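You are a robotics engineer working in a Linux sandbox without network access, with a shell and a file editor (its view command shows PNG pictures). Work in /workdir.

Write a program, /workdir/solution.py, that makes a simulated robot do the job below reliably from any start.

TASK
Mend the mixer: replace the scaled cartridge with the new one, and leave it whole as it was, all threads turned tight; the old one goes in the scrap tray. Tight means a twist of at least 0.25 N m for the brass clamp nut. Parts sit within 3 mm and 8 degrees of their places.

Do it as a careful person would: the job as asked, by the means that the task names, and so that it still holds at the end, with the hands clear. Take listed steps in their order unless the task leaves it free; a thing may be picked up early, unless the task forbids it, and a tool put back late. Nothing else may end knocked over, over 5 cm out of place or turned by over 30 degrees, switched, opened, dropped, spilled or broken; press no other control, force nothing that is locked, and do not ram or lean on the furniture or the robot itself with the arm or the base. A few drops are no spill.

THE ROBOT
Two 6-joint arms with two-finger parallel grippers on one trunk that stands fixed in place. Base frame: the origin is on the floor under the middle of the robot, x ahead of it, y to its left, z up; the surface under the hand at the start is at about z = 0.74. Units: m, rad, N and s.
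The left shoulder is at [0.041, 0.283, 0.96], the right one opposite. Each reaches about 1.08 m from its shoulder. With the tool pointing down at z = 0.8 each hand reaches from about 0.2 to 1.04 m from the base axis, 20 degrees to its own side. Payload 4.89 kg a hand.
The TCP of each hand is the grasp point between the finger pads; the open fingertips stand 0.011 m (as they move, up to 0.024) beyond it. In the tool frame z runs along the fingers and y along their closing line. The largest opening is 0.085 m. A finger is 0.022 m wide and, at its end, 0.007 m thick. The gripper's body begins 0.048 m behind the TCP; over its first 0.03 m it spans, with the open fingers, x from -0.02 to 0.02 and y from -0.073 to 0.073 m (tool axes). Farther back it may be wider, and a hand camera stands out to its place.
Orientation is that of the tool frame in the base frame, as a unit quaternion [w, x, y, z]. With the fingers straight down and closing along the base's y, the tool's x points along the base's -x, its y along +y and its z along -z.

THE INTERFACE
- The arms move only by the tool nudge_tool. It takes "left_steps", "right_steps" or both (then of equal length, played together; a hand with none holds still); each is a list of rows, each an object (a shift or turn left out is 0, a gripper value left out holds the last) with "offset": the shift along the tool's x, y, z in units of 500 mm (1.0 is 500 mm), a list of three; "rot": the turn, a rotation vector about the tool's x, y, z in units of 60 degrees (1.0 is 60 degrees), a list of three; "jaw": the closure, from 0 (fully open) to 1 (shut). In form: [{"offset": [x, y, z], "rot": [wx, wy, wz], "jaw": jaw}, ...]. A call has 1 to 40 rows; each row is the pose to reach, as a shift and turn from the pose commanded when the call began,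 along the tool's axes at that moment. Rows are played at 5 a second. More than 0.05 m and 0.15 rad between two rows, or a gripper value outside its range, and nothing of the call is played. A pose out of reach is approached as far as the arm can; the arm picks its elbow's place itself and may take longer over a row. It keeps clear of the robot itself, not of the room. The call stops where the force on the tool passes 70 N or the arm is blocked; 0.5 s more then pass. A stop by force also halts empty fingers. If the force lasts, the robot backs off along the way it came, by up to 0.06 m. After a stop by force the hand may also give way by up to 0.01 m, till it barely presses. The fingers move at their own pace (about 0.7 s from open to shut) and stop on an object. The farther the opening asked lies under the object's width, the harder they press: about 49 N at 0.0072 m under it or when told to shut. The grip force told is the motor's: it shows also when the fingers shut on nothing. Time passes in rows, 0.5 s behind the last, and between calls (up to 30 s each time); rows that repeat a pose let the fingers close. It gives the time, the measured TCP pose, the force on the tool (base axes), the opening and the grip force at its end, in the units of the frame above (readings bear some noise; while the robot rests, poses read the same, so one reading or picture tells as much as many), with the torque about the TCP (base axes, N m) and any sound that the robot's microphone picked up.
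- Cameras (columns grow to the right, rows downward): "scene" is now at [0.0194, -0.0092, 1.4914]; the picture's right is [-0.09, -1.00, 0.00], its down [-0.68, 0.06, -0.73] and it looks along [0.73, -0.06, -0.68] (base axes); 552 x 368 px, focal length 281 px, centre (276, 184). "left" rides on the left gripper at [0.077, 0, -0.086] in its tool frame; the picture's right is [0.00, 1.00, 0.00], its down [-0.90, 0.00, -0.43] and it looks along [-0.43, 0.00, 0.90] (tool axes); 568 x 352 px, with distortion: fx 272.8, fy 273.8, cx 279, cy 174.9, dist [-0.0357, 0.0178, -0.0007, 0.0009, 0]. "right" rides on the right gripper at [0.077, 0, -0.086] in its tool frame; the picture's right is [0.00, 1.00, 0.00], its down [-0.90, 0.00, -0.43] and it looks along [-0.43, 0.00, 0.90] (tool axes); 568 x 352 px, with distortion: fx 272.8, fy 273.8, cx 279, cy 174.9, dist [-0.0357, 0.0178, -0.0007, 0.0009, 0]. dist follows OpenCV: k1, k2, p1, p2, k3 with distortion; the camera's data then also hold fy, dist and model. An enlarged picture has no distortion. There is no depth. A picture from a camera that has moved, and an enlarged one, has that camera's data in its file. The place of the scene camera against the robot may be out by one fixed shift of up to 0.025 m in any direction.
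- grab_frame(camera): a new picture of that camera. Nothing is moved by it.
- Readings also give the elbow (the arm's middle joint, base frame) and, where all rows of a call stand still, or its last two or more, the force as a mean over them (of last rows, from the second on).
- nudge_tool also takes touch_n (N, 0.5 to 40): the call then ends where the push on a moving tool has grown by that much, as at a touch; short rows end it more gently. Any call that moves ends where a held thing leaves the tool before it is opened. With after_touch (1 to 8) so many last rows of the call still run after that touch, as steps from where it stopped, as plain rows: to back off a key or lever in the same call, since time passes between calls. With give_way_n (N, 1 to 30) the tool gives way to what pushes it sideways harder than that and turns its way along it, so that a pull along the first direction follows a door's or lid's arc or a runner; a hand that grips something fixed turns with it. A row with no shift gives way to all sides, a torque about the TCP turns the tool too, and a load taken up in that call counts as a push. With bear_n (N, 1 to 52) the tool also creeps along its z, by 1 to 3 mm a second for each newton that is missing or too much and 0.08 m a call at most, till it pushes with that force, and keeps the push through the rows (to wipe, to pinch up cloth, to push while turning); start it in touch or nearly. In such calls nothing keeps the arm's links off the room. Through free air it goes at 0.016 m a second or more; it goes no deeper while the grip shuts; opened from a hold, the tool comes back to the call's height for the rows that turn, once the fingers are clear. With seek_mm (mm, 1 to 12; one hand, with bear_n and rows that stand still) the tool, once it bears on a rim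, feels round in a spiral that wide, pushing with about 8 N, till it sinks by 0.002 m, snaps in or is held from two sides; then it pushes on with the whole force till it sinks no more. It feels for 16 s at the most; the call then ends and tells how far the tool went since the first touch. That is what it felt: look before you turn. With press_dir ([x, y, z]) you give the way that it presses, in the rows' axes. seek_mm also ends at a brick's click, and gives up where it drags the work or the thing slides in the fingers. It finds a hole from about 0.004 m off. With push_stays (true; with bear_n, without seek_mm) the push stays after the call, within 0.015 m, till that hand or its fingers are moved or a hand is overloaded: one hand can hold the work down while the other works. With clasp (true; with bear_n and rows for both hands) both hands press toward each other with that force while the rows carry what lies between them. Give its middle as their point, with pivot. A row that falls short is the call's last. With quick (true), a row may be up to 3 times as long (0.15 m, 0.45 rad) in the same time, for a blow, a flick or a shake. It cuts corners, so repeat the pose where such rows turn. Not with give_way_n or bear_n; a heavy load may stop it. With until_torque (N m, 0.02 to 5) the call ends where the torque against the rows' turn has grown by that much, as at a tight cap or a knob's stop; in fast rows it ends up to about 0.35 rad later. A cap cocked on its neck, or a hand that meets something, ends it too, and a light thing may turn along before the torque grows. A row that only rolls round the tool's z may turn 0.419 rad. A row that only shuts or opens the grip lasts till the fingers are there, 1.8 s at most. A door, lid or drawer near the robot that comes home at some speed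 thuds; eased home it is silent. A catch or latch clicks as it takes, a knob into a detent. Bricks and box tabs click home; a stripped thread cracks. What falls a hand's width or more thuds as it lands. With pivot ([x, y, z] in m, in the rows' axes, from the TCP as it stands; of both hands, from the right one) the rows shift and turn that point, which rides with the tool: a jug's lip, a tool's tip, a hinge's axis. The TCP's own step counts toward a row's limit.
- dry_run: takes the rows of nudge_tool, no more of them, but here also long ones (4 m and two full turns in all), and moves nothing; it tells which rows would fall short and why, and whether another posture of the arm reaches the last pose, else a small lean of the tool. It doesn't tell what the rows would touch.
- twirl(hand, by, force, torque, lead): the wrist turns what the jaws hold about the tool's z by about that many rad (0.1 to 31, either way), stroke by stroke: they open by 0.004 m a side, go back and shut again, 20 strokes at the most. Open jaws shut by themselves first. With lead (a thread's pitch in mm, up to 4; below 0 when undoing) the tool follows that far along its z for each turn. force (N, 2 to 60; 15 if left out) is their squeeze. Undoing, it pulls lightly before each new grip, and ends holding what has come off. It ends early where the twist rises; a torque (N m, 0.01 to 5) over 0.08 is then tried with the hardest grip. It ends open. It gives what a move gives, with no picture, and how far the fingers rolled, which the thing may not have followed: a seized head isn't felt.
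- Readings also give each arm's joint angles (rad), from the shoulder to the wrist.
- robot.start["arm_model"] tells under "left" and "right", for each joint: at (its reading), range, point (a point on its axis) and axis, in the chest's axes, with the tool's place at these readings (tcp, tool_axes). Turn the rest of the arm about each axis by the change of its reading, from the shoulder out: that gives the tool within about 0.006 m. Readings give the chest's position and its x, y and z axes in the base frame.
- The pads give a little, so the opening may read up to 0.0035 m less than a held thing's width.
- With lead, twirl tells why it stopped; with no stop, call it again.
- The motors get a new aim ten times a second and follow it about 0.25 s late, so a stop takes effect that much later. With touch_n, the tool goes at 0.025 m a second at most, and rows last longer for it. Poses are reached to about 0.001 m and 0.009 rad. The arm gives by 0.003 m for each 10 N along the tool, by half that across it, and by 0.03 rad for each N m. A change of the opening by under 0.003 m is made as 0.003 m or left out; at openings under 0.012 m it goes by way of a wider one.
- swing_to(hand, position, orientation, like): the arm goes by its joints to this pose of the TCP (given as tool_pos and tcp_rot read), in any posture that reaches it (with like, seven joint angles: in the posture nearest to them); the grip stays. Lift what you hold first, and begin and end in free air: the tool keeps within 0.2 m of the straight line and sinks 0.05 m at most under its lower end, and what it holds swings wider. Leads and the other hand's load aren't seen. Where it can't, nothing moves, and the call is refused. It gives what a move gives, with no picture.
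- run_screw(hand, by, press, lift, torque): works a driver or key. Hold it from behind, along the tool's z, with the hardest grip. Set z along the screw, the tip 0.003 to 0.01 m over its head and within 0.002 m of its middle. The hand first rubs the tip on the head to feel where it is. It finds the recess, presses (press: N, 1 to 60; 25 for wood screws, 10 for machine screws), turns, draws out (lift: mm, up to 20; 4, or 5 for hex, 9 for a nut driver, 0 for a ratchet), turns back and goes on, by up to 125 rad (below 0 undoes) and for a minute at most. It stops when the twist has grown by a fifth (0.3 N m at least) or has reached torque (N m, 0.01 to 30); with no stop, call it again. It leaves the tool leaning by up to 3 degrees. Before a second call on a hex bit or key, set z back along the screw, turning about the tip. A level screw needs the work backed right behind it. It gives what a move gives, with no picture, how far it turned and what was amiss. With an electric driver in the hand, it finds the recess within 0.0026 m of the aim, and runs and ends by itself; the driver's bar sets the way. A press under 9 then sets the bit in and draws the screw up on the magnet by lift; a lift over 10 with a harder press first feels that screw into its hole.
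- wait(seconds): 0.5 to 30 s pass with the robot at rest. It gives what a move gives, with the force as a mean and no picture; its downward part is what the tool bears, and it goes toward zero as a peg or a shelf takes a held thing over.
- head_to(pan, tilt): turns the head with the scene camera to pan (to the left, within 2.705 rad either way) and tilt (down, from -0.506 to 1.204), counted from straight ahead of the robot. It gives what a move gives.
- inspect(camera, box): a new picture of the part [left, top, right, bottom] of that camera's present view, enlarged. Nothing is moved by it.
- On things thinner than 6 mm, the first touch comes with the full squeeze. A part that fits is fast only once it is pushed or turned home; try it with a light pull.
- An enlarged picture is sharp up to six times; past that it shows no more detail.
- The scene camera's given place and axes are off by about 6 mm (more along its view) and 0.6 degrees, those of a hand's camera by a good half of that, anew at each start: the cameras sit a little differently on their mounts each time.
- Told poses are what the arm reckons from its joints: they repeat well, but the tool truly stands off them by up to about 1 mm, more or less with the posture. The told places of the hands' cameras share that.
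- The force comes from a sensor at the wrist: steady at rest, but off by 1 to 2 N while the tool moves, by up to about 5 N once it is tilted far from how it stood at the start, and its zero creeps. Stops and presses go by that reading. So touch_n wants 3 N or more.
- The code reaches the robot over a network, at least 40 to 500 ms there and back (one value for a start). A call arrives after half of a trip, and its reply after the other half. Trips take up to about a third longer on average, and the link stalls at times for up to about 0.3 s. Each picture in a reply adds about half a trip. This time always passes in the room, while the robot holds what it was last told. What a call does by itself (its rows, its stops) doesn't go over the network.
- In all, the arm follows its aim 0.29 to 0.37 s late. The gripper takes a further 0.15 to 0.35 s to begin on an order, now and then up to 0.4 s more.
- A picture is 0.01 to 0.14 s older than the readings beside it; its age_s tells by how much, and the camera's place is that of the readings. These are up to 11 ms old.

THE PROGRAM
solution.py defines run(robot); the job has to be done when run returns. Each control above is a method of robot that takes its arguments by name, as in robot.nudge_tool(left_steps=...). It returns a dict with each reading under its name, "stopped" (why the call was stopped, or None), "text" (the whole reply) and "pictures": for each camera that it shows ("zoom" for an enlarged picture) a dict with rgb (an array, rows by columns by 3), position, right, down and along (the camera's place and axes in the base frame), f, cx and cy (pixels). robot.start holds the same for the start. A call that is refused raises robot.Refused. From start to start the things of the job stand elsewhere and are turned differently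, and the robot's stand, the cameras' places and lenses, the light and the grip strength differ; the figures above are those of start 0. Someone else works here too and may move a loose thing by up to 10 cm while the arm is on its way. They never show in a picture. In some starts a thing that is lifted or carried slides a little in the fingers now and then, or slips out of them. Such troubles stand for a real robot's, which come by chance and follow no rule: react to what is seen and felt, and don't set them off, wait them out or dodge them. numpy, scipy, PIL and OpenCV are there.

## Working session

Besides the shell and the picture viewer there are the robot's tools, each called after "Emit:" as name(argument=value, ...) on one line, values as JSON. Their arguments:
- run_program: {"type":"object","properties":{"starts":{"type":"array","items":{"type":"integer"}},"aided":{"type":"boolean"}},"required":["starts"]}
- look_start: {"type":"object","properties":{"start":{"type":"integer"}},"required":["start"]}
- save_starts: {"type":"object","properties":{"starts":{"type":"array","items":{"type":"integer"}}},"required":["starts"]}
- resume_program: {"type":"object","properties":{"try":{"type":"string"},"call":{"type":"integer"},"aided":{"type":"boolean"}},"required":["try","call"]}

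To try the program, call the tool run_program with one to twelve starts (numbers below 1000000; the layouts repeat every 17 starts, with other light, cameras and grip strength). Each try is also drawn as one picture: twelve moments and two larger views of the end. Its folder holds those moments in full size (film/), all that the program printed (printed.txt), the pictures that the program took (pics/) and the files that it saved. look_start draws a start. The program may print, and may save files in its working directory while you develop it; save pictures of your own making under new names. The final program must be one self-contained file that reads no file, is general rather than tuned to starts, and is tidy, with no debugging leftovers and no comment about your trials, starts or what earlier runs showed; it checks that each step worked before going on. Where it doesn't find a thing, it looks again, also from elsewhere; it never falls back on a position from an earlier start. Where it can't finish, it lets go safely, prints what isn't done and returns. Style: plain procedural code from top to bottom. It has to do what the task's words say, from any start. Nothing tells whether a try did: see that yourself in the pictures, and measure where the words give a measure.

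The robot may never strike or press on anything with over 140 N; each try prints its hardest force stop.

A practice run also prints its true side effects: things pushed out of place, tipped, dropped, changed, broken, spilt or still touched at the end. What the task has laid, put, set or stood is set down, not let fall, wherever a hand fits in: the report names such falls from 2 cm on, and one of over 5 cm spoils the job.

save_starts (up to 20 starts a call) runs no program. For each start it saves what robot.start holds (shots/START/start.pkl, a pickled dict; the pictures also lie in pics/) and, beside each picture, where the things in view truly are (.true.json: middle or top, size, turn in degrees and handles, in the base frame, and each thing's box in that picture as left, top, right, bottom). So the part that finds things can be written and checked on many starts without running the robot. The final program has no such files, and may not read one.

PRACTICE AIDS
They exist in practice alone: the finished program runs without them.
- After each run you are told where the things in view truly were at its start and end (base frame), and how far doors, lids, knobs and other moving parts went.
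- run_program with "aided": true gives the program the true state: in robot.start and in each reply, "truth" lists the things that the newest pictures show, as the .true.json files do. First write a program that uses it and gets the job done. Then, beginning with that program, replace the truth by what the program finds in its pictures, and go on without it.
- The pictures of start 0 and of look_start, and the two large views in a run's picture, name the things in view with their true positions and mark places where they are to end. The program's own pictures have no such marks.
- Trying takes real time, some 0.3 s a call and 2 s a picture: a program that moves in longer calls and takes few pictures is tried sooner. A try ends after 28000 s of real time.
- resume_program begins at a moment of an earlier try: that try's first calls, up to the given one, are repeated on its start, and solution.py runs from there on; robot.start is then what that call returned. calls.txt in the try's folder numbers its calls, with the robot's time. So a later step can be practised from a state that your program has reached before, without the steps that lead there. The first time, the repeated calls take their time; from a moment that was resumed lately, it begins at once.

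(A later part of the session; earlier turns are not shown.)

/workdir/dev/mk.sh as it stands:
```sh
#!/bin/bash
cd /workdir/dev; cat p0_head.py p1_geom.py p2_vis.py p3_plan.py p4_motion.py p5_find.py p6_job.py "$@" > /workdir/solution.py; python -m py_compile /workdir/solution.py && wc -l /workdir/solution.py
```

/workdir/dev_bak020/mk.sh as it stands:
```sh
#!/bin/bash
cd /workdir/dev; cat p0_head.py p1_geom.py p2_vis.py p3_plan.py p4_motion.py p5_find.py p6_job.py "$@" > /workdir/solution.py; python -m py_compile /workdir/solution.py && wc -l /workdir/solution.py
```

```bash
cd /workdir && cat dev/p6_job.py
```

```text
# ---------------------------------------------------------------- loose parts

def user_of(name):
    return "left" if name == OLD else "right"


def free_spots(name):
    """Places on the table with room for a part and the hand, the handiest first."""
    spots = carry_over(world["mixer"], [[x, y, 0.01] for x in np.arange(-0.25, 0.03, 0.03) for y in np.arange(-0.45, 0.3, 0.03)])
    spots = spots[distances(spots, [*world["fixtures"].values(), *other_parts(name)]) > 0.095]
    spots = [np.r_[spot[:2], TABLE] for spot in spots
             if reaches(user_of(name), hand_frame([*spot[:2], TABLE + 0.17], 0), 0.02)]
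    handiest = carry_over(world["mixer"], [-0.15, 0.1, 0] if name == OLD else [0, -0.15, 0])
    return sorted(spots, key=lambda spot: apart(spot, handiest))


def plan_landing(hand, name, grasp, tilt, spots):
    """A pose in which the held part can be put on one of the spots with the hand tilted so, or None."""
    upright = (hand_frame(np.zeros(3), 0, tilt) @ grasp)[2, 2] > 0.7
    for spot in spots[:25]:
        for turn in (0, 0.8, -0.8, 1.57, -1.57, 2.3, -2.3)[0 if upright else 1:]:
            tool = hand_frame(np.zeros(3), heading(hand, hand_frame(spot, 0)) + turn, tilt)
            lowest = carry_over(tool @ grasp, MODELS[name]["points"])[:, 2].min()
            tool = shifted(tool, spot - np.r_[middle(name, tool @ grasp)[:2], lowest])
            way = [tool, backed(tool, 0.06), shifted(tool, UP * 0.09)]
            aside, height = clearance(hand, way, WIDTH[name] + 0.02)
            if all(reaches(hand, pose, 0.004) for pose in way) and aside > 0.006 and height > -0.004 and \
                    not is_dead_end(hand, tool) and clearance(hand, [tool], WIDTH[name], (name, grasp))[0] > 0.006:
                return tool @ grasp
    return None


def proper_grips(name, wanted):
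    """Grips across a part's body, the best first: hand, tool pose, width, greatest lift, tilt to put it down with.

    That tilt is None if the part can be used as it lies.  A part that is upside down is first laid
    on its side.  A fallen lever is taken with the fingertips, past its handle; it is turned about
    the handle's line, and let go while it still leans, to sink onto its underside by itself.
    """
    pose = world["places"][name]
    axis = pose[:3, 2]
    level, fallen_lever = abs(axis[2]) > 0.98, name == LEVER and axis[2] < 0.7
    yaws = yaw_of(pose) + np.arange(24) * np.pi / 12 if level else np.arctan2(axis[1], axis[0]) + np.array([0, np.pi])
    if fallen_lever and abs(pose[2, 1]) < 0.2:
        yaws = yaw_of(pose) + np.array([0.5, -0.5]) * np.pi
    grips = []
    for hand, yaw, tilt in itertools.product(SHOULDER, yaws, (0, 0.2, 0.36, 0.52, -0.25, -0.5, -0.8, -1.05)):
        off_key = abs(wrap(yaw - yaw_of(pose))) if name in (LEVER, NEW) and level else 0
        if name == LEVER and not fallen_lever and abs(np.sin(off_key)) > 0.3:
            continue
        cost = abs(tilt) + 0.1 * abs(wrap(yaw - heading(hand, hand_frame(pose[:3, 3], 0)))) + (hand != user_of(name))
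        tool, lift = hand_frame(carry_over(pose, UP * (0.024 if axis[2] > -0.5 else 0.014)), yaw, tilt), 0.018
        if fallen_lever:
            tool, lift = backed(hand_frame(carry_over(pose, UP * 0.0025), yaw, tilt), 0.014), 0.005
        if wanted and hand == user_of(name):
            if name == OLD and tilt >= 0:
                grips.append((cost, hand, tool, WIDTH[name], lift, None))
            elif tilt == 0 and axis[2] > 0.99 and off_key < 0.3:
                proper = hand_frame(carry_over(pose, UP * GRIP[name]), yaw)
                grips.append((cost + off_key, hand, proper, WIDTH[name], 0.005, None))
        pitch = np.arctan2(axis @ direction(yaw), axis[2])
        turn = wrap(pitch + np.pi / 2) if abs(pitch) > 2.2 else pitch * (0.55 if fallen_lever else 1)
        for extra, final_tilt in ((10, tilt + turn), (20, tilt)):
            if -1.15 < final_tilt < 0.56:
                grips.append((cost + extra, hand, tool, WIDTH[name], lift, final_tilt))
    return [grip[1:] for grip in sorted(grips, key=lambda grip: grip[0])]


def pinches(name):
    """Any holds on a cramped part's body, handle or stem that may do to bring it into the open."""
    pose = world["places"][name]
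    points = [middle(name, pose)] + [carry_over(block, [-reach * half[0], 0, reach * half[2]])
                                     for block, half, _ in part_blocks(name, pose)[1:2] for reach in (0, 0.6)]
    for hand, tilt, point in itertools.product(("right", "left"), (0, 0.35, -0.35, -0.7), points):
        for width, yaw in itertools.product((0.012, 0.03, 0.045, 0.058, 0.07), np.arange(24) * np.pi / 12):
            yield hand, backed(hand_frame(point, yaw, tilt), 0.008), width, 0.011, tilt


def fit_fingers(hand, tool, width, greatest_lift):
    """The tool, lifted as little as gives the fingers room round a part, and their opening; or None."""
    for lift in np.arange(0, greatest_lift, 0.002):
        grip = shifted(tool, UP * lift)
        if min(clearance(hand, [grip], width + 0.008)) < 0.001:
            continue
        way = [backed(grip, back) for back in (0, 0.012, 0.025, 0.04)]
        if not all(reaches(hand, step, 0.001) for step in way + [shifted(grip, UP * 0.04)]):
            return None
        for gap, margin in ((min(width + 0.035, OPEN), 0.006), (width + 0.012, 0.002)):
            if clearance(hand, way, gap)[0] > margin:
                return grip, gap
    return None


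def plan_grip(name, grips):
    """The first of these grips that has room: hand, tool pose, opening, and where the part is put if it isn't used; or None."""
    pose, spots = world["places"][name], free_spots(name)
    for hand, tool, width, greatest_lift, final_tilt in grips:
        room = not is_dead_end(hand, tool) and fit_fingers(hand, tool, width, greatest_lift)
        if room and final_tilt is None:
            return hand, *room, None
        if room:
            turned = abs(final_tilt - tilt_of(tool)) > 0.01
            choice = [spot for spot in spots if turned or apart(spot, middle(name, pose)) > 0.06]
            del world["places"][name]
            landing = plan_landing(hand, name, np.linalg.inv(room[0]) @ pose, final_tilt, choice)
            world["places"][name] = pose
            if landing is not None:
                return hand, *room, landing
    return None


def set_down(hand, landing):
    """Put the held part down by touch so that it has this pose, draw the hand back and see that it lies there."""
    name, grasp = world["load"]
    planned = tool_for(landing, grasp)
    travel(hand, shifted(planned, UP * 0.035))
    seen = measure_grasp(hand)
    tool = shifted(tool_for(landing, world["load"][1]), UP * 0.03)
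    if abs(tilt_of(tool) - tilt_of(planned)) > 0.06 and reaches(hand, tool) and clearance(hand, [tool], OPEN)[1] > 0.025:
        move(hand, tool)
    if not feel_down(hand, tool_pose(hand)[2, 3] - TABLE):
        raise Setback(f"the {name} didn't come down on the table")
    lowest = carry_over(held_pose(hand), MODELS[name]["points"])[:, 2].min()
    if seen and lowest > TABLE + 0.014:
        world["fixtures"]["something in the way"] = frame(np.r_[landing[:2, 3], TABLE]), [0.04, 0, lowest - TABLE], True
        raise Setback(f"something is in the way under the {name}")
    let_go(hand)
    move(hand, backed(tool_pose(hand), 0.06), 0.015)
    world["fixtures"].pop("something in the way", None)
    confirm(hand, name)


def reach_round(hand, name, tool):
    """Go the last bit to a grip, ready to stop at a touch."""
    if move(hand, tool, 0.005, touch_n=7) and np.linalg.norm(tool_pose(hand)[:3, 3] - tool[:3, 3]) > 0.003:
        forget(name)
        raise Setback(f"the fingers met something on their way to the {name}")


def approach(hand, name, tool, gap):
    """Put the open fingers round a loose part and give its pose; None if a last look shows that it lies otherwise."""
    pose, exact = world["places"][name], world["ready"]
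    travel(hand, backed(tool, 0.06 if reaches(hand, backed(tool, 0.06)) else 0.04), gap)
    view = confirm(hand, name)
    if view is None:
        return None
    seen = world["places"][name]
    if exact and name == NEW and not key_in_sight(view, seen):
        world["places"][name] = seen @ frame(np.zeros(3), np.pi / 2)
        return None
    offset = middle(name, seen) - middle(name, pose)
    turned = abs(wrap(yaw_of(seen) - yaw_of(pose))) if exact and name in (LEVER, NEW) else 0
    if np.hypot(*offset[:2]) > 0.004 or seen[:3, 2] @ pose[:3, 2] < (0.994 if exact else 0.98) or turned > 0.12:
        return None
    reach_round(hand, name, shifted(tool, offset * [1, 1, 0]))
    return frame(seen[:3, 3], yaw_of(tool)) if exact and name in (DOME, NUT) else seen


def get_hold(name, wanted):
    """Grip a part ready for use if it's wanted and lies well; else put it, or a neighbour in the way, somewhere better."""
    if is_on_mixer(name):
        world["ready"] = name == OLD
        return take_off(user_of(name), name)
    centre = middle(name, world["places"][name])
    neighbours = [other for other in loose_parts()
                  if other != name and distances(centre[None], part_blocks(other, world["places"][other]))[0] < 0.07]
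    for part, pinched in [(part, False) for part in [name] + neighbours] + [(name, True)]:
        plan = plan_grip(part, pinches(part) if pinched else proper_grips(part, wanted and part == name))
        if plan:
            hand, tool, gap, landing = plan
            world["ready"] = landing is None
            pose = approach(hand, part, tool, gap)
            if pose is not None:
                close_on(hand, part, pose, pinched)
                if not world["ready"]:
                    set_down(hand, landing)
            return
    forget(name)
    raise Setback(f"no hand can get at the {name} where it lies")


def locate(name):
    """Have the hands empty and know where all parts are; gives this one's pose."""
    if world["load"]:
        put_aside(world["busy"])
    for _ in range(12):
        lost = [part for part in world["lost_at"] if part not in world["places"]]
        if not lost:
            return world["places"][name]
        search(lost[0])
    raise GiveUp("the parts can't be told apart")


def fetch(name):
    for _ in range(20):
        if world["load"] and world["ready"]:
            return
        locate(name)
        get_hold(name, True)
    raise GiveUp(f"the {name} couldn't be taken up")


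def put_down(hand, spots):
    """Put the held part on one of these spots, upright if the hand tilts that far; tells whether there was room."""
    name, grasp = world["load"]
    upright = np.arctan2(-grasp[0, 2], -grasp[2, 2])
    for tilt in (upright if -1.15 < upright < 0.56 else world["grip_tilt"], world["grip_tilt"]):
        landing = plan_landing(hand, name, grasp, tilt, spots)
        if landing is not None:
            set_down(hand, landing)
            return True
    return False


def put_aside(hand):
    name = world["load"][0]
    if not put_down(hand, free_spots(name)):
        raise GiveUp(f"there is no room for the {name} on the table")


# ---------------------------------------------------------------- stripping the mixer

def grip_on_mixer(hand, name, yaw, tilt):
    pose = frame(on_mixer(max(world["places"][name][2, 3] - world["mixer"][2, 3], SEAT[name]))[:3, 3], yaw_of(world["mixer"]))
    tool = hand_frame(carry_over(pose, UP * GRIP[name]), yaw, tilt)
    if np.linalg.norm(tool_pose(hand)[:3, 3] - tool[:3, 3]) > 0.01:
        travel(hand, backed(tool, 0.03), min(WIDTH[name] + 0.03, OPEN))
    reach_round(hand, name, tool)
    settle(hand, tool)
    close_on(hand, name, frame(pose[:3, 3], yaw) if name in (DOME, NUT) else pose)


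def pull_off(hand, name):
    start = tool_pose(hand)[2, 3]
    for _ in range(9):
        nudge(hand, 0.003)
        if tool_pose(hand)[2, 3] > start + (0.012 if name in (OLD, NEW) else 0.004):
            return
    raise Setback(f"the {name} doesn't come off")


def unscrew(hand):
    """Undo the gripped nut stroke by stroke until a light pull lifts it."""
    for _ in range(12):
        roll(hand, -STROKE)
        start = tool_pose(hand)[2, 3]
        nudge(hand, 0.004)
        if tool_pose(hand)[2, 3] > start + 0.0025:
            return
        nudge(hand, -0.004)
        let_go(hand, 0.015)
        roll(hand, STROKE)
        close_on(hand, NUT, frame(world["places"][NUT][:3, 3], yaw_of(tool_pose(hand))))
    raise Setback("the clamp nut doesn't come off")


def take_off(hand, name):
    """Free a part from the mixer and lift it clear."""
    facing = heading(hand, hover(hand))
    if name == NUT:
        grip_on_mixer(hand, name, facing - STROKE / 2, 0)
        unscrew(hand)
    else:
        grip_on_mixer(hand, name, *((facing, 0.3) if name == OLD else (yaw_of(world["mixer"]), 0)))
        pull_off(hand, name)
    rise = 0.025 if name == OLD else hover(hand)[2, 3] - tool_pose(hand)[2, 3]
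    move(hand, shifted(tool_pose(hand), UP * rise), 0.008)


def strip(name):
    """Get a part off the mixer and onto the table."""
    for _ in range(10):
        x, y, z = carry_over(np.linalg.inv(world["mixer"]) @ locate(name), MODELS[name]["points"]).T
        if not np.any((np.hypot(x, y) < 0.08) & (z > 0.07)):
            return
        get_hold(name, False)
    raise GiveUp(f"the {name} couldn't be got off the mixer")


def locate_tray(hand):
    """Look at the tray from above; if it isn't seen whole there, from other places."""
    near = world["tray"][:3, 3] if "tray" in world else carry_over(world["mixer"], [0, 0.25, 0])
    for back, height, aside in ((0.05, 0.2, 0), (0.1, 0.28, 0), (0.1, 0.3, 0.15), (0.1, 0.3, -0.15), (0.25, 0.32, 0)):
        facing = heading(hand, hand_frame(near, 0))
        tool = hand_frame(near - direction(facing) * back + [0, aside, height], facing, 0.3)
        if reaches(hand, tool, 0.005) and clearance(hand, [tool], opening(hand), world["load"])[0] > 0.02:
            travel(hand, tool)
            if find_tray(look(hand)):
                return
    raise GiveUp("the scrap tray isn't to be seen")


def is_in_tray(pose):
    centre = middle(OLD, pose)
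    return "tray" in world and apart(centre, world["tray"][:3, 3]) < 0.055 and centre[2] < TABLE + 0.035


def scrap_old_cartridge():
    hand = "left"
    if world["load"] or not is_in_tray(locate(OLD)):
        fetch(OLD)
        locate_tray(hand)
        if not put_down(hand, [world["tray"][:3, 3]]):
            world["ready"] = False
            raise Setback("the old cartridge can't be put in the tray as it is held")
    pose = locate(OLD)
    locate_tray(hand)
    if not is_in_tray(pose):
        raise Setback("the old cartridge isn't in the tray")
    world["fixtures"]["scrap"] = frame(middle(OLD, pose)), [0.03, 0, 0.05], True
    del world["places"][OLD]
    world["lost_at"].pop(OLD, None)


# ---------------------------------------------------------------- building it up

def above_seat(hand):
    return held_pose(hand)[2, 3] - on_mixer(SEAT[world["load"][0]])[2, 3]


def offer(hand, name):
    """Line the held part up over its seat and lower it until it bears there; if it catches, feel for the way in."""
    travel(hand, tool_for(on_mixer(hover(hand)[2, 3] - world["mixer"][2, 3] - GRIP[name]), frame([0, 0, GRIP[name]], 0, np.pi)))
    seen = measure_grasp(hand)
    grasp = world["load"][1]
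    x, y, turn = DITHER[world["offers"][name] % len(DITHER)]
    world["offers"][name] += 1
    for extra_tilt in (0, 0.012, 0.024, 0.036):
        start = tool_for(on_mixer(ENTRY[name] + 0.006) @ frame([x, y, 0], turn), grasp, extra_tilt)
        if reaches(hand, start):
            break
    if not seen or abs(tilt_of(start)) > 0.2 or abs(grasp[2, 3] - GRIP[name]) > 0.007 or not reaches(hand, start):
        world["ready"] = False
        raise Setback(f"the {name} sat badly in the fingers")
    move(hand, start, 0.01)
    settle(hand, start)
    if not feel_down(hand, ENTRY[name] - SEAT[name] + 0.012):
        raise Setback(f"the {name} met nothing at its seat")
    if above_seat(hand) > PLAY[name]:
        play(hand, [np.eye(4)] * 3, bear_n=10, seek_mm=3)
    if above_seat(hand) > PLAY[name]:
        world["ready"] = world["offers"][name] % 2 == 1
        raise Setback(f"the {name} caught on an edge")


def release(hand):
    """Let go of a part on the mixer and rise clear of it."""
    let_go(hand)
    move(hand, hand_frame(hover(hand)[:3, 3], yaw_of(tool_pose(hand))), 0.01)


def press_from_above(hand, name):
    """Press on a part's top with the fingertips until it is home."""
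    travel(hand, hover(hand), OPEN)
    play(hand, [np.eye(4)], {LEVER: 0.012, DOME: 0.03, NEW: 0.025}[name])
    top = on_mixer(SEAT[name] + (0.035 if name == NEW else MODELS[name]["height"]))[2, 3]
    if feel_down(hand, tool_pose(hand)[2, 3] - top - 0.016):
        push_down(hand, 48)
    move(hand, hover(hand), 0.005)


def is_home(name):
    """Seen at its seat, and, where it snaps on, last heard doing so."""
    above = look_on_mixer(name)
    if above is None:
        forget(name)
        raise Setback(f"the {name} isn't on the mixer")
    return above < 0.0025 and (name in (NEW, NUT) or world["sounds"][-1:] == ["snap"])


def square_up(hand, name):
    """Turn the seated cartridge or lever to the middle of its play."""
    off = wrap(yaw_of(world["places"][name]) - yaw_of(world["mixer"]))
    if name in (NEW, LEVER) and abs(off) > 0.06:
        grip_on_mixer(hand, name, yaw_of(world["mixer"]), 0)
        play(hand, [frame(np.zeros(3), off * share) for share in (0.3, 0.6, 1, 1)], until_torque=0.3)
        release(hand)
        return True
    return False


def push_on(name):
    """Fit the new cartridge, the dome or the lever."""
    hand = "right"
    fetch(name)
    offer(hand, name)
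    world["sounds"].clear()
    push_down(hand, 18)
    if name == NEW and above_seat(hand) > 0.006:
        world["ready"] = world["offers"][name] % 2 == 1
        raise Setback("the new cartridge's key isn't in the notch")
    release(hand)
    for attempt in range(4):
        home = is_home(name)
        if home and (attempt == 3 or not square_up(hand, name)):
            return
        if not home and attempt < 3:
            press_from_above(hand, name)
    if world["places"][name][2, 3] > on_mixer(SEAT[name] + 0.001)[2, 3]:
        raise Setback(f"the {name} didn't go home")


def screw_on_nut():
    hand = "right"
    fetch(NUT)
    offer(hand, NUT)
    let_go(hand, 0.015)
    facing = heading(hand, hover(hand))
    move(hand, hand_frame(on_mixer(tool_pose(hand)[2, 3] - world["mixer"][2, 3])[:3, 3], facing + STROKE / 2))
    grip_on_mixer(hand, NUT, facing + STROKE / 2, 0)
    feel_down(hand, 0.005)
    for _ in range(8):
        if roll(hand, STROKE, 0.2, until_torque=0.25):
            break
        let_go(hand, 0.015)
        roll(hand, -STROKE)
        close_on(hand, NUT, frame(world["places"][NUT][:3, 3], yaw_of(tool_pose(hand))))
    twist = 0.0
    for _ in range(12):
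        if twist < TIGHT:
            play(hand, [frame(np.zeros(3), 0.04)] * 4)
            twist = world["reading"][hand + "_torque"][2]
    release(hand)
    if not is_home(NUT) or twist < TIGHT:
        raise Setback("the clamp nut didn't come tight on its seat")


# ---------------------------------------------------------------- the job

def survey():
    hand = "right"
    find_mixer(hand)
    travel(hand, aim(hand, on_mixer(0)[:3, 3], 0.45, 0.3, yaw_of(world["mixer"])))
    view = look(hand)
    find_leaflet(view)
    find_tray(view)
    calibrate(hand)
    world["lost_at"][NEW] = on_mixer(0)[:3, 3] + [0, -0.14, 0.1]


def back_off():
    """After a setback, take the strain off and lift the hand clear."""
    hand = world["busy"]
    level = TABLE + 0.1
    if "mixer" in world and is_at_mixer(hand):
        level = hover(hand)[2, 3]
        if world["load"] and world["load"][0] == NUT and above_seat(hand) < 0.007:
            let_go(hand)
    move(hand, shifted(tool_pose(hand), UP * np.clip(level - tool_pose(hand)[2, 3], 0, 0.1)), 0.008)


def persist(step, *arguments):
    for attempt in range(10):
        try:
            if attempt:
                back_off()
            return step(*arguments)
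        except Setback as trouble:
            print("Trying again:", trouble)
    raise GiveUp("it went wrong too often")


def leave():
    """Put down whatever is held and take the hand clear."""
    if world["load"]:
        put_aside(world["busy"])
    rest(world["busy"])


def run(robot):
    world.clear()
    world.update(robot=robot, reading=robot.start, cameras={}, fixtures={}, places={}, lost_at={}, sounds=[],
                 offers=dict.fromkeys(SHAPES, 0), searches=dict.fromkeys(SHAPES, 0), load=None, ready=False, dead_ends=[],
                 busy="right", rest_force=0.0)
    for hand in SHOULDER:
        picture = robot.start["pictures"][hand]
        height, width = picture["rgb"].shape[:2]
        lens = camera_of(picture, np.zeros(6))
        world["cameras"][hand] = dict(
            lens=lens, mount=np.linalg.inv(tool_pose(hand)) @ lens["pose"], size=np.array([width, height]),
            grey=np.median(picture["rgb"][:height // 2, width // 4:-width // 4], (0, 1)), correction=np.zeros(6))

    steps = [("find the mixer", survey),
             ("take off the lever", strip, LEVER),
             ("take off the dome cover", strip, DOME),
             ("undo the clamp nut", strip, NUT),
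             ("put the old cartridge in the scrap tray", scrap_old_cartridge),
             ("fit the new cartridge", push_on, NEW),
             ("tighten the clamp nut", screw_on_nut),
             ("fit the dome cover", push_on, DOME),
             ("fit the lever", push_on, LEVER)]
    try:
        while steps:
            persist(*steps[0][1:])
            print("Done:", steps.pop(0)[0])
    except GiveUp as reason:
        print(f"Stopped, as {reason}. Not done: " + "; ".join(step[0] for step in steps))
    try:
        persist(leave)
    except GiveUp as reason:
        print(f"The hands aren't clear, as {reason}")
```

```bash
cd /workdir && cat dev/dbg.py dev/sum.sh && dev/mk.sh dbg.py
```

```text
# ================= development hooks (not part of the final program)
import pickle, time, traceback, sys
np.set_printoptions(precision=4, suppress=True, linewidth=200)
_D = dict(data=[], truth={}, n=0, calls=0)
_NAMES = {'tap lever': LEVER, 'dome cover': DOME, 'brass clamp nut': NUT, 'new cartridge': NEW, 'scaled cartridge': OLD}
def _stack():
    f = sys._getframe(2); out = []
    while f and f.f_code.co_name not in ('persist', 'run'):
        if not f.f_code.co_name.startswith(('_', '<')): out.append(f.f_code.co_name)
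        f = f.f_back
    return '<'.join(out[:4])
class _Proxy:
    def __init__(s, r): s.r = r; s.start = r.start; s.Refused = r.Refused
    def nudge_tool(s, **k):
        if 'seek_mm' in k: print('     SEEK')
        r = s.r.nudge_tool(**k); h = 'left' if 'left_steps' in k else 'right'; _D['calls'] += 1
        old = world['reading']; world['reading'] = r; T = tool_pose(h); world['reading'] = old
        ex = [l for l in r['text'].split('\n') if not l.startswith(('t:', 'left_', 'right_', 'chest', 'head pan', 'right joints', 'left joints', 'truth', 'stopped'))]
        print(f"#{_D['calls']} [{r['t']:.0f}] {_stack()[5:]} {h[0]} {T[:3,3]} y{np.degrees(yaw_of(T)):.1f} t{np.degrees(tilt_of(T)):.1f} F{r[h+'_contact_force']} Tz{r[h+'_torque'][2]} w{r[h+'_grip_width']} {(r['stopped'] or '').split('hand):')[-1].split(';')[0][:70]} {' | '.join(ex)[:200]}")
        return r
    def inspect(s, **k):
        r = s.r.inspect(**k); h = k['camera']; _D['calls'] += 1
        for o in r.get('truth', []):
            if o['name'] in _NAMES and 'centre' in o: _D['truth'][_NAMES[o['name']]] = o
        pic = dict(r['pictures']['zoom']); pic['jpg'] = cv2.imencode('.jpg', pic.pop('rgb'), [1, 96])[1]
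        c = world['cameras'][h]
        _D['data'].append(dict(tag=_stack()[5:], call=_D['calls'], hand=h, pic=pic, truth=r.get('truth'), tool=tool_pose(h), w=opening(h), grey=c['grey'], fix=c['correction'].copy(), fits=[],
            world={k: pickle.loads(pickle.dumps(world.get(k))) for k in ('mixer', 'places', 'fixtures', 'load')}))
        return r
_fit = fit
def fit(view, name, guesses, *a, **k):
    t0 = time.process_time(); s, T = _fit(view, name, guesses, *a, **k); o = _D['truth'].get(name)
    _D['data'][-1]['fits'].append((name, s, T))
    print(f"     fit#{len(_D['data'])-1} {_stack()} {name} n={len(view)} {time.process_time()-t0:.0f}s s={s:.2f} p={T[:3,3]} c={carry_over(T, [-0.0325 * (name == LEVER), 0, MODELS[name]['height'] / 2 + 0.004 * (name == LEVER)])} yaw={np.degrees(yaw_of(T)):.1f} lean={np.degrees(lean_of(T)):.1f}", f"TRUE {o['centre']} z0={o['foot_top_z'][0]} yaw={np.degrees(wrap(np.radians(o['yaw']+90))):.0f} tilt={o['tilt']}" if o else '')
    return s, T
_offer = offer
def offer(hand, name):
    try: _offer(hand, name)
    finally:
        if world['load']: g = world['load'][1]; print(f"     OFFER {name} above={above_seat(hand)*1e3:.1f} grasp={g[:3,3]*1e3} tilt={np.degrees(np.arctan2(-g[0,2],-g[2,2])):.1f} spin={np.degrees(np.arctan2(g[1,0],g[1,1])):.1f}")
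_lom = look_on_mixer
def look_on_mixer(name):
    r = _lom(name); print(f"     ONMIXER {name} {r if r is None else (round(r*1e3,2), round(np.degrees(yaw_of(world['places'][name])),1))} true {_D['truth'].get(name, {}).get('yaw')} {world['sounds']}"); return r
_cal = calibrate
def calibrate(hand):
    _cal(hand); print('     CAL', world['cameras'][hand]['correction'], world['mixer'][:3, 3], np.degrees(yaw_of(world['mixer'])), {k: v[0][:3, 3] for k, v in world['fixtures'].items() if k == 'leaflet'}, world.get('tray', np.eye(4))[:3, 3])
_run = run
def run(robot):
    try: _run(_Proxy(robot))
    except Exception: print('CRASH', traceback.format_exc())
    pickle.dump(_D['data'], open('data.pkl', 'wb'))
    print('END' + ' ' * 2500)
#!/bin/bash
for f in "$@"; do echo "== $f"; grep -E "Trying|Stopped|CRASH|Error|OFFER|ONMIXER|CAL|aren't clear|INJECT|SEEK" $f/printed.txt | cut -c1-190; done
1514 /workdir/solution.py
```

Emit:
run_program(starts=[63,64,65,66,67,68,69,70,71,72,73,74], aided=true)

```text
start 63: the program ran to its end; ended at 527 s after 338 calls; force stops 0; side effects: none; picture: runs/025_start63/film.png
truly, at the start (base frame, m): new cartridge middle [0.739, -0.169, 0.773], turned -18.0 degrees; dome cover middle [0.75, 0.01, 0.841], turned -90.0 degrees; tap lever middle [0.718, 0.01, 0.881], turned -90.0 degrees; scrap tray top [0.741, 0.262, 0.744], turned -66.0 degrees; scrap tray middle [0.741, 0.262, 0.751], turned -66.0 degrees
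truly, at the end (base frame, m): new cartridge middle [0.749, 0.01, 0.851], turned -92.0 degrees; dome cover middle [0.75, 0.01, 0.841], turned -120.0 degrees; tap lever middle [0.718, 0.011, 0.881], turned -92.0 degrees; scaled cartridge middle [0.736, 0.262, 0.777], turned -74.0 degrees; scrap tray top [0.741, 0.262, 0.744], turned -66.0 degrees; scrap tray middle [0.741, 0.262, 0.751], turned -66.0 degrees

start 64: the program ran to its end; ended at 677 s after 423 calls; force stops 0; side effects: none; picture: runs/025_start64/film.png
truly, at the start (base frame, m): new cartridge middle [0.985, -0.091, 0.773], turned 158.0 degrees; dome cover middle [0.85, -0.09, 0.841], turned -90.0 degrees; tap lever middle [0.818, -0.09, 0.881], turned -90.0 degrees; scrap tray top [0.879, 0.154, 0.744], turned -124.0 degrees
truly, at the end (base frame, m): dome cover middle [0.85, -0.09, 0.841], turned -90.0 degrees; tap lever middle [0.818, -0.09, 0.881], turned -90.0 degrees; scaled cartridge middle [0.878, 0.154, 0.777], turned -73.0 degrees; scrap tray top [0.879, 0.154, 0.744], turned -124.0 degrees

start 65: the program ran to its end; ended at 512 s after 309 calls; force stops 0; side effects: none; picture: runs/025_start65/film.png
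truly, at the start (base frame, m): new cartridge middle [0.809, -0.215, 0.773], turned 140.0 degrees; dome cover middle [0.8, -0.04, 0.841], turned -90.0 degrees; tap lever middle [0.768, -0.04, 0.881], turned -90.0 degrees; scrap tray top [0.894, 0.251, 0.744], turned -86.0 degrees
truly, at the end (base frame, m): new cartridge middle [0.799, -0.04, 0.851], turned -90.0 degrees; dome cover middle [0.8, -0.04, 0.841], turned -90.0 degrees; tap lever middle [0.768, -0.04, 0.881], turned -90.0 degrees; scaled cartridge middle [0.893, 0.255, 0.777], turned -116.0 degrees; scrap tray top [0.894, 0.251, 0.744], turned -86.0 degrees

start 66: the program ran to its end; ended at 458 s after 281 calls; force stops 0; side effects: none; picture: runs/025_start66/film.png
truly, at the start (base frame, m): new cartridge middle [0.735, -0.067, 0.773], turned 84.0 degrees; dome cover middle [0.65, -0.09, 0.841], turned -90.0 degrees; tap lever middle [0.618, -0.09, 0.881], turned -90.0 degrees; scrap tray top [0.607, 0.146, 0.744], turned -79.0 degrees; scrap tray middle [0.607, 0.146, 0.751], turned -79.0 degrees
truly, at the end (base frame, m): new cartridge middle [0.648, -0.09, 0.851], turned -90.0 degrees; dome cover middle [0.65, -0.09, 0.841], turned -90.0 degrees; tap lever middle [0.618, -0.09, 0.881], turned -90.0 degrees; scaled cartridge middle [0.606, 0.142, 0.777], turned -74.0 degrees; scrap tray top [0.607, 0.146, 0.744], turned -79.0 degrees; scrap tray middle [0.607, 0.146, 0.751], turned -79.0 degrees

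start 67: the program ran to its end; ended at 517 s after 313 calls; force stops 0; side effects: none; picture: runs/025_start67/film.png
truly, at the start (base frame, m): new cartridge middle [0.845, -0.176, 0.773], turned -133.0 degrees; dome cover middle [0.8, -0.04, 0.841], turned -90.0 degrees; tap lever middle [0.768, -0.04, 0.881], turned -90.0 degrees; scrap tray top [0.781, 0.227, 0.744], turned -109.0 degrees; scrap tray middle [0.781, 0.227, 0.751], turned -109.0 degrees
truly, at the end (base frame, m): new cartridge middle [0.798, -0.04, 0.851], turned -90.0 degrees; dome cover middle [0.8, -0.04, 0.841], turned -90.0 degrees; tap lever middle [0.768, -0.04, 0.881], turned -89.0 degrees; scaled cartridge middle [0.779, 0.223, 0.777], turned -72.0 degrees; scrap tray top [0.781, 0.227, 0.744], turned -109.0 degrees

start 68: the program ran to its end; ended at 555 s after 307 calls; force stops 0; side effects: none; picture: runs/025_start68/film.png
truly, at the start (base frame, m): new cartridge middle [0.657, -0.191, 0.773], turned 171.0 degrees; dome cover middle [0.8, -0.09, 0.841], turned -90.0 degrees; tap lever middle [0.768, -0.09, 0.881], turned -90.0 degrees; scrap tray top [0.792, 0.143, 0.744], turned -101.0 degrees
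truly, at the end (base frame, m): new cartridge middle [0.798, -0.09, 0.851], turned -90.0 degrees; dome cover middle [0.8, -0.09, 0.841], turned -90.0 degrees; tap lever middle [0.768, -0.09, 0.881], turned -90.0 degrees; scaled cartridge middle [0.791, 0.139, 0.777], turned -75.0 degrees; scrap tray top [0.792, 0.143, 0.744], turned -101.0 degrees

start 69: the program ran to its end; ended at 507 s after 296 calls; force stops 0; side effects: none; picture: runs/025_start69/film.png
truly, at the start (base frame, m): new cartridge middle [0.765, -0.23, 0.773], turned 76.0 degrees; dome cover middle [0.7, -0.04, 0.841], turned -90.0 degrees; tap lever middle [0.668, -0.04, 0.881], turned -90.0 degrees; scrap tray top [0.76, 0.235, 0.744], turned -73.0 degrees; scrap tray middle [0.76, 0.235, 0.751], turned -73.0 degrees
truly, at the end (base frame, m): new cartridge middle [0.699, -0.04, 0.851], turned -89.0 degrees; dome cover middle [0.7, -0.04, 0.841], turned -90.0 degrees; tap lever middle [0.668, -0.04, 0.881], turned -90.0 degrees; scaled cartridge middle [0.759, 0.228, 0.777], turned -69.0 degrees; scrap tray top [0.76, 0.235, 0.744], turned -73.0 degrees; scrap tray middle [0.76, 0.235, 0.751], turned -73.0 degrees

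start 70: the program ran to its end; ended at 595 s after 319 calls; force stops 0; side effects: none; picture: runs/025_start70/film.png
truly, at the start (base frame, m): new cartridge middle [0.872, 0.048, 0.773], turned 46.0 degrees; dome cover middle [0.75, 0.01, 0.841], turned -90.0 degrees; tap lever middle [0.718, 0.01, 0.881], turned -90.0 degrees; scrap tray top [0.642, 0.274, 0.744], turned -129.0 degrees; scrap tray middle [0.642, 0.274, 0.751], turned -129.0 degrees
truly, at the end (base frame, m): dome cover middle [0.75, 0.01, 0.841], turned -90.0 degrees; tap lever middle [0.718, 0.01, 0.881], turned -90.0 degrees; scaled cartridge middle [0.639, 0.272, 0.777], turned -70.0 degrees; scrap tray top [0.642, 0.274, 0.744], turned -129.0 degrees; scrap tray middle [0.642, 0.274, 0.751], turned -129.0 degrees

start 71: the program ran to its end; ended at 561 s after 319 calls; force stops 0; side effects: none; picture: runs/025_start71/film.png
truly, at the start (base frame, m): new cartridge middle [0.689, -0.23, 0.773], turned -163.0 degrees; dome cover middle [0.75, -0.09, 0.841], turned -90.0 degrees; tap lever middle [0.718, -0.09, 0.881], turned -90.0 degrees; scrap tray top [0.673, 0.105, 0.744], turned -113.0 degrees; scrap tray middle [0.673, 0.105, 0.751], turned -113.0 degrees
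truly, at the end (base frame, m): new cartridge middle [0.749, -0.09, 0.851], turned -90.0 degrees; dome cover middle [0.75, -0.09, 0.841], turned -81.0 degrees; tap lever middle [0.718, -0.09, 0.881], turned -90.0 degrees; scaled cartridge middle [0.671, 0.104, 0.777], turned -80.0 degrees; scrap tray top [0.673, 0.105, 0.744], turned -113.0 degrees

start 72: the program ran to its end; ended at 502 s after 307 calls; force stops 0; side effects: none; picture: runs/025_start72/film.png
truly, at the start (base frame, m): new cartridge middle [0.735, -0.156, 0.773], turned -55.0 degrees; dome cover middle [0.75, 0.01, 0.841], turned -90.0 degrees; tap lever middle [0.718, 0.01, 0.881], turned -90.0 degrees; scrap tray top [0.655, 0.314, 0.744], turned -56.0 degrees; scrap tray middle [0.655, 0.314, 0.751], turned -56.0 degrees
truly, at the end (base frame, m): new cartridge middle [0.749, 0.01, 0.851], turned -90.0 degrees; dome cover middle [0.75, 0.01, 0.841], turned -91.0 degrees; tap lever middle [0.718, 0.01, 0.881], turned -90.0 degrees; scaled cartridge middle [0.653, 0.312, 0.777], turned -66.0 degrees; scrap tray top [0.655, 0.314, 0.744], turned -56.0 degrees; scrap tray middle [0.655, 0.314, 0.751], turned -56.0 degrees

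start 73: the program ran to its end; ended at 618 s after 314 calls; force stops 0; side effects: none; picture: runs/025_start73/film.png
truly, at the start (base frame, m): new cartridge middle [0.757, -0.195, 0.773], turned 41.0 degrees; dome cover middle [0.7, -0.04, 0.841], turned -90.0 degrees; tap lever middle [0.668, -0.04, 0.881], turned -90.0 degrees; scrap tray top [0.648, 0.181, 0.744], turned -61.0 degrees; scrap tray middle [0.648, 0.181, 0.751], turned -61.0 degrees
truly, at the end (base frame, m): new cartridge middle [0.698, -0.04, 0.851], turned -90.0 degrees; dome cover middle [0.7, -0.04, 0.841], turned -87.0 degrees; tap lever middle [0.668, -0.04, 0.881], turned -90.0 degrees; scaled cartridge middle [0.645, 0.182, 0.777], turned -74.0 degrees; scrap tray top [0.648, 0.181, 0.744], turned -61.0 degrees; scrap tray middle [0.648, 0.181, 0.751], turned -61.0 degrees

start 74: the program ran to its end; ended at 578 s after 323 calls; force stops 0; side effects: none; picture: runs/025_start74/film.png
truly, at the start (base frame, m): new cartridge middle [0.932, -0.151, 0.773], turned 19.0 degrees; dome cover middle [0.85, 0.01, 0.841], turned -90.0 degrees; tap lever middle [0.818, 0.01, 0.881], turned -90.0 degrees; scrap tray top [0.848, 0.192, 0.744], turned -102.0 degrees
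truly, at the end (base frame, m): dome cover middle [0.85, 0.01, 0.841], turned -89.0 degrees; tap lever middle [0.818, 0.01, 0.881], turned -91.0 degrees; scaled cartridge middle [0.847, 0.194, 0.777], turned -78.0 degrees; scrap tray top [0.848, 0.192, 0.744], turned -102.0 degrees
```

```bash
cd /workdir && for s in 63 64 65 66 67 68 69 70 71 72 73 74; do echo "$s: done=$(grep -c '^Done' runs/025_start$s/printed.txt) $(grep -E 'Trying|Stopped|CRASH|clear' runs/025_start$s/printed.txt | cut -c1-110 | tr '\n' ';')"; done; dev/sum.sh runs/025_start64 runs/025_start70 runs/025_start74
```

```text
63: done=9 Trying again: the dome cover slipped out of the fingers;
64: done=9 Trying again: the lever slipped out of the fingers;Trying again: the lever sat badly in the fingers;
65: done=9 
66: done=9 
67: done=9 
68: done=9 
69: done=9 
70: done=9 
71: done=9 
72: done=9 
73: done=9 
74: done=9 
== runs/025_start64
     CAL [-0.0002 -0.0011 -0.0069  0.003   0.006   0.0094] [ 0.8506 -0.0905  0.7399] 0.10095354152957269 {'leaflet': array([ 1.1757, -0.0966,  0.8608])} [0.8751 0.1424 0.744 ]
Trying again: the lever slipped out of the fingers
     OFFER new cartridge above=1.9 grasp=[-0.8595 -0.1053 45.3725] tilt=0.8 spin=-1.0
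     ONMIXER new cartridge (np.float64(0.1), np.float64(0.6)) true -90.0 []
     OFFER clamp nut above=6.4 grasp=[ 1.4315 -0.1424 23.6501] tilt=0.5 spin=0.1
     ONMIXER clamp nut (np.float64(0.31), np.float64(0.1)) true -103.0 []
     OFFER dome cover above=1.9 grasp=[-0.4351 -0.2902 27.7222] tilt=-0.8 spin=0.2
     ONMIXER dome cover (np.float64(-0.01), np.float64(0.2)) true -90.0 []
     ONMIXER dome cover (np.float64(-0.28), np.float64(0.1)) true -90.0 ['snap']
     OFFER lever above=35.7 grasp=[-2.4931 -0.0305 32.0372] tilt=-4.0 spin=-0.9
Trying again: the lever sat badly in the fingers
     OFFER lever above=1.6 grasp=[-0.5026 -0.2923 23.9793] tilt=-0.9 spin=-1.3
     ONMIXER lever (np.float64(0.39), np.float64(0.1)) true -90.0 []
     ONMIXER lever (np.float64(0.2), np.float64(-0.4)) true -90.0 ['snap']
== runs/025_start70
     CAL [ 0.0011  0.0033  0.0014  0.0088 -0.0072 -0.0034] [0.7501 0.01   0.7397] 0.051348195747366224 {'leaflet': array([1.0524, 0.0067, 0.8608])} [0.6376 0.2749 0.744 ]
     OFFER new cartridge above=8.9 grasp=[ 0.3726  0.5311 45.5017] tilt=0.9 spin=0.6
     ONMIXER new cartridge (np.float64(-0.11), np.float64(-0.2)) true -90.0 []
     OFFER clamp nut above=6.0 grasp=[-0.6561  0.4259 24.118 ] tilt=0.4 spin=-0.7
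     ONMIXER clamp nut (np.float64(0.15), np.float64(0.0)) true -110.0 []
     OFFER dome cover above=0.2 grasp=[-0.1089  0.1611 28.5537] tilt=0.3 spin=0.1
     ONMIXER dome cover (np.float64(-0.78), np.float64(0.0)) true -90.0 ['snap']
     OFFER lever above=1.5 grasp=[-0.5661  0.3448 23.2376] tilt=-1.3 spin=-1.3
     ONMIXER lever (np.float64(0.2), np.float64(-0.3)) true -90.0 []
     ONMIXER lever (np.float64(-0.29), np.float64(-0.2)) true -90.0 ['snap']
== runs/025_start74
     CAL [ 0.0013  0.0029 -0.0026  0.0045 -0.0047 -0.0004] [0.8504 0.0094 0.7389] -0.03928259280641992 {'leaflet': array([1.0656, 0.1359, 0.8608])} [0.8427 0.1887 0.744 ]
     OFFER new cartridge above=12.9 grasp=[-0.5445 -0.6037 47.1354] tilt=1.4 spin=-1.1
     ONMIXER new cartridge (np.float64(-0.06), np.float64(0.6)) true -90.0 []
     OFFER clamp nut above=6.6 grasp=[-0.3246  0.1525 24.3311] tilt=0.8 spin=0.2
     ONMIXER clamp nut (np.float64(0.3), np.float64(-0.0)) true -111.0 []
     OFFER dome cover above=0.5 grasp=[-1.1254  0.1589 28.3288] tilt=0.3 spin=-0.6
     ONMIXER dome cover (np.float64(-0.59), np.float64(-0.0)) true -89.0 []
     ONMIXER dome cover (np.float64(-0.63), np.float64(-0.0)) true -89.0 ['snap']
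     SEEK
     OFFER lever above=0.7 grasp=[-1.6654 -0.0122 24.8777] tilt=-1.2 spin=0.7
     ONMIXER lever (np.float64(-0.26), np.float64(-0.5)) true -91.0 []
     ONMIXER lever (np.float64(-0.04), np.float64(-0.8)) true -91.0 ['snap']
```

View /workdir/runs/025_start64/film.png

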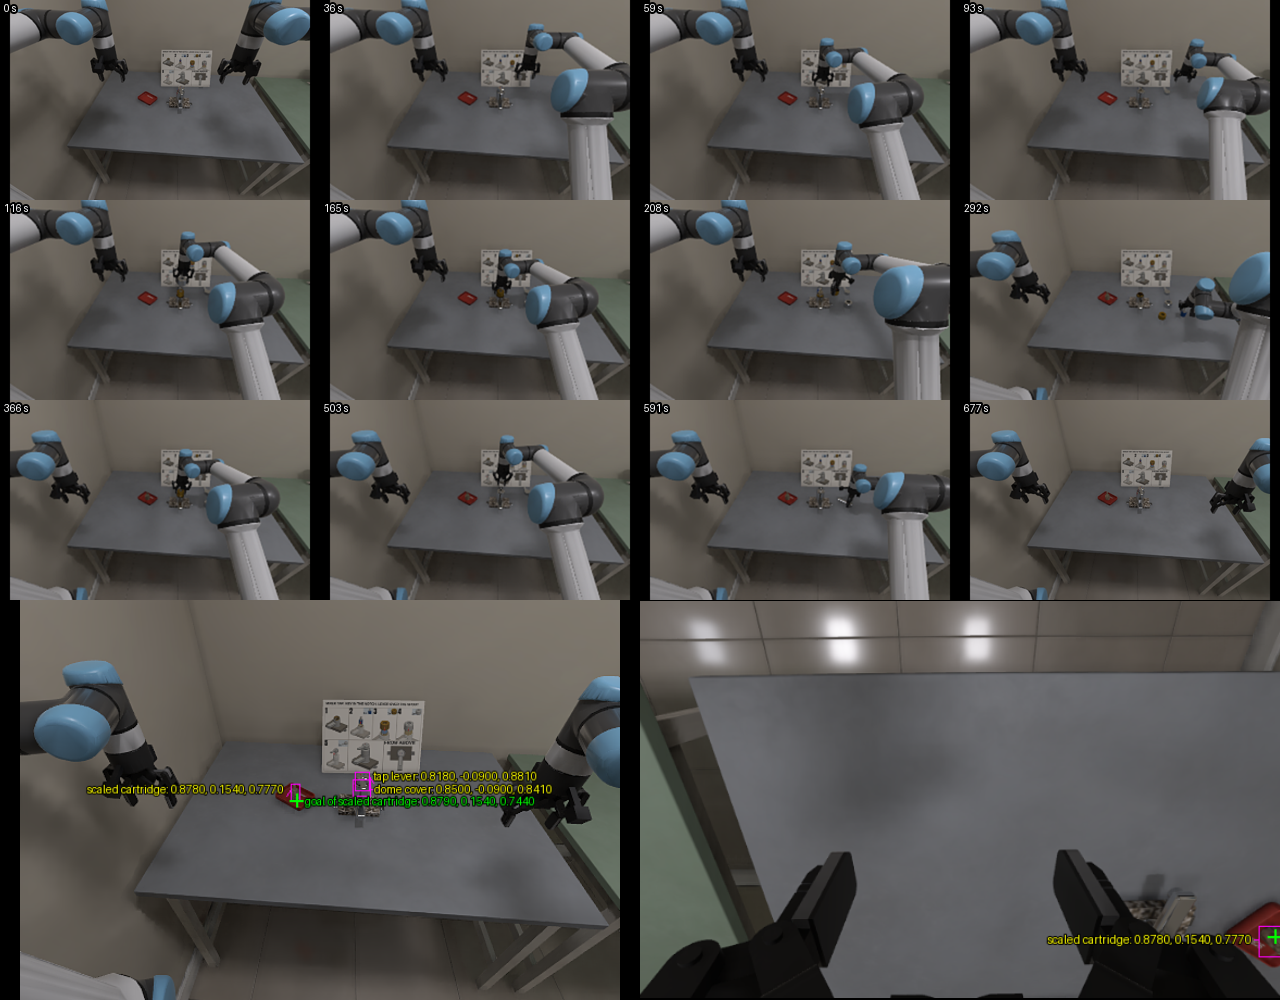

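```bash
cd /workdir && cp -r dev dev_bak_025 && cat dev/ed.py && cd dev && awk 'length>120 {print FILENAME":"FNR": "length": "$0}' p*.py; cd .. && dev/mk.sh && python -m pyflakes solution.py; python - <<'E'
import ast,re
s=open('/workdir/solution.py').read()
t=ast.parse(s)
names=[n.name for n in t.body if isinstance(n,(ast.FunctionDef,ast.ClassDef))]+[x.id for n in t.body if isinstance(n,ast.Assign) for tg in n.targets for x in ast.walk(tg) if isinstance(x,ast.Name)]
for n in names:
    c=len(re.findall(r'\b'+n+r'\b',s))
    if c<2: print('unused',n)
# unused locals / shadowing
top=set(names)
for f in t.body:
    if isinstance(f,ast.FunctionDef):
        st={x.id for x in ast.walk(f) if isinstance(x,ast.Name) and isinstance(x.ctx,ast.Store)}|{a.arg for a in f.args.args}
        ld={x.id for x in ast.walk(f) if isinstance(x,ast.Name) and isinstance(x.ctx,ast.Load)}
        if st-ld-{'_'}: print(f.name,'unused local',st-ld-{'_'})
        if st&top: print(f.name,'shadows',st&top)
E
```

```text
def sub(f,a,b):
    s=open(f).read(); assert s.count(a)==1,(f,a,s.count(a)); open(f,'w').write(s.replace(a,b))
def func(f,name,new):
    import re
    s=open(f).read(); m=re.search(r'^def '+name+r'\(.*?(?=^\S|\Z)', s.replace('\ndef '+name+'(', '\ndef '+name+'(',1), re.S|re.M)
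    i=s.index('def '+name+'(') if s.startswith('def '+name+'(') else s.index('\ndef '+name+'(')+1
    m=re.search(r'\n\n\n(?=\S)', s[i:]); j=i+m.start()+1 if m else len(s)
    open(f,'w').write(s[:i]+new.strip('\n')+'\n'+s[j:] if new.strip() else s[:i]+s[j+2:])
p0_head.py:38: 123: # Height at which a part's underside begins to meet the mixer, and how far above its seat it may stop when it goes on well.
p3_plan.py:45: 131:     return any(hand == tried and np.linalg.norm(pose[:3, 3] - tool[:3, 3]) < 0.07 and np.trace(pose[:3, :3].T @ tool[:3, :3]) > 2.8
p3_plan.py:93: 133:     return (distances(points, [*world["fixtures"].values(), *other_parts(None)]) - radii).min(), (points[:, 2] - radii).min() - TABLE
p5_find.py:137: 130:     hull = cv2.convexHull(project(view, carry_over(pose, rim[np.hypot(*rim[:, :2].T) < model["radius"] + 1e-4])).astype(np.int32))
p5_find.py:139: 124:     return len(tint) > 0 and (np.mean(tint > 0.4) > 0.25) == (name == NEW) and (np.mean(tint < -0.8) > 0.3) == (name == NUT)
p5_find.py:151: 128:         ways = [(yaw, 0, 0) for yaw in yaws[:12:2]] + [(yaw, lean, 0.7) for yaw in yaws[::2] for lean in (0.5, 1.25, np.pi / 2)]
p5_find.py:177: 123:     """Where a part may lie in a wide view: at patches of its colour, or at all-round edges that nothing known explains."""
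p5_find.py:254: 124:     """Find a lost part: a clear find counts at once, a fair one after a whole round; each round looks from another side."""
p5_find.py:340: 125:     """Look at the mixer from the front and note a part on it; gives its height above its seat, or None if it isn't there."""
p6_job.py:10: 129:     spots = carry_over(world["mixer"], [[x, y, 0.01] for x in np.arange(-0.25, 0.03, 0.03) for y in np.arange(-0.45, 0.3, 0.03)])
p6_job.py:96: 128:     """The first of these grips that has room: hand, tool pose, opening, and where the part is put if it isn't used; or None."""
p6_job.py:120: 121:     if abs(tilt_of(tool) - tilt_of(planned)) > 0.06 and reaches(hand, tool) and clearance(hand, [tool], OPEN)[1] > 0.025:
p6_job.py:161: 123:     """Grip a part ready for use if it's wanted and lies well; else put it, or a neighbour in the way, somewhere better."""
p6_job.py:225: 126:     pose = frame(on_mixer(max(world["places"][name][2, 3] - world["mixer"][2, 3], SEAT[name]))[:3, 3], yaw_of(world["mixer"]))
p6_job.py:324: 128:     travel(hand, tool_for(on_mixer(hover(hand)[2, 3] - world["mixer"][2, 3] - GRIP[name]), frame([0, 0, GRIP[name]], 0, np.pi)))
p6_job.py:474: 122:                  offers=dict.fromkeys(SHAPES, 0), searches=dict.fromkeys(SHAPES, 0), load=None, ready=False, dead_ends=[],
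1461 /workdir/solution.py
calibrate shadows {'roll'}
python3.13: No module named pyflakes
```

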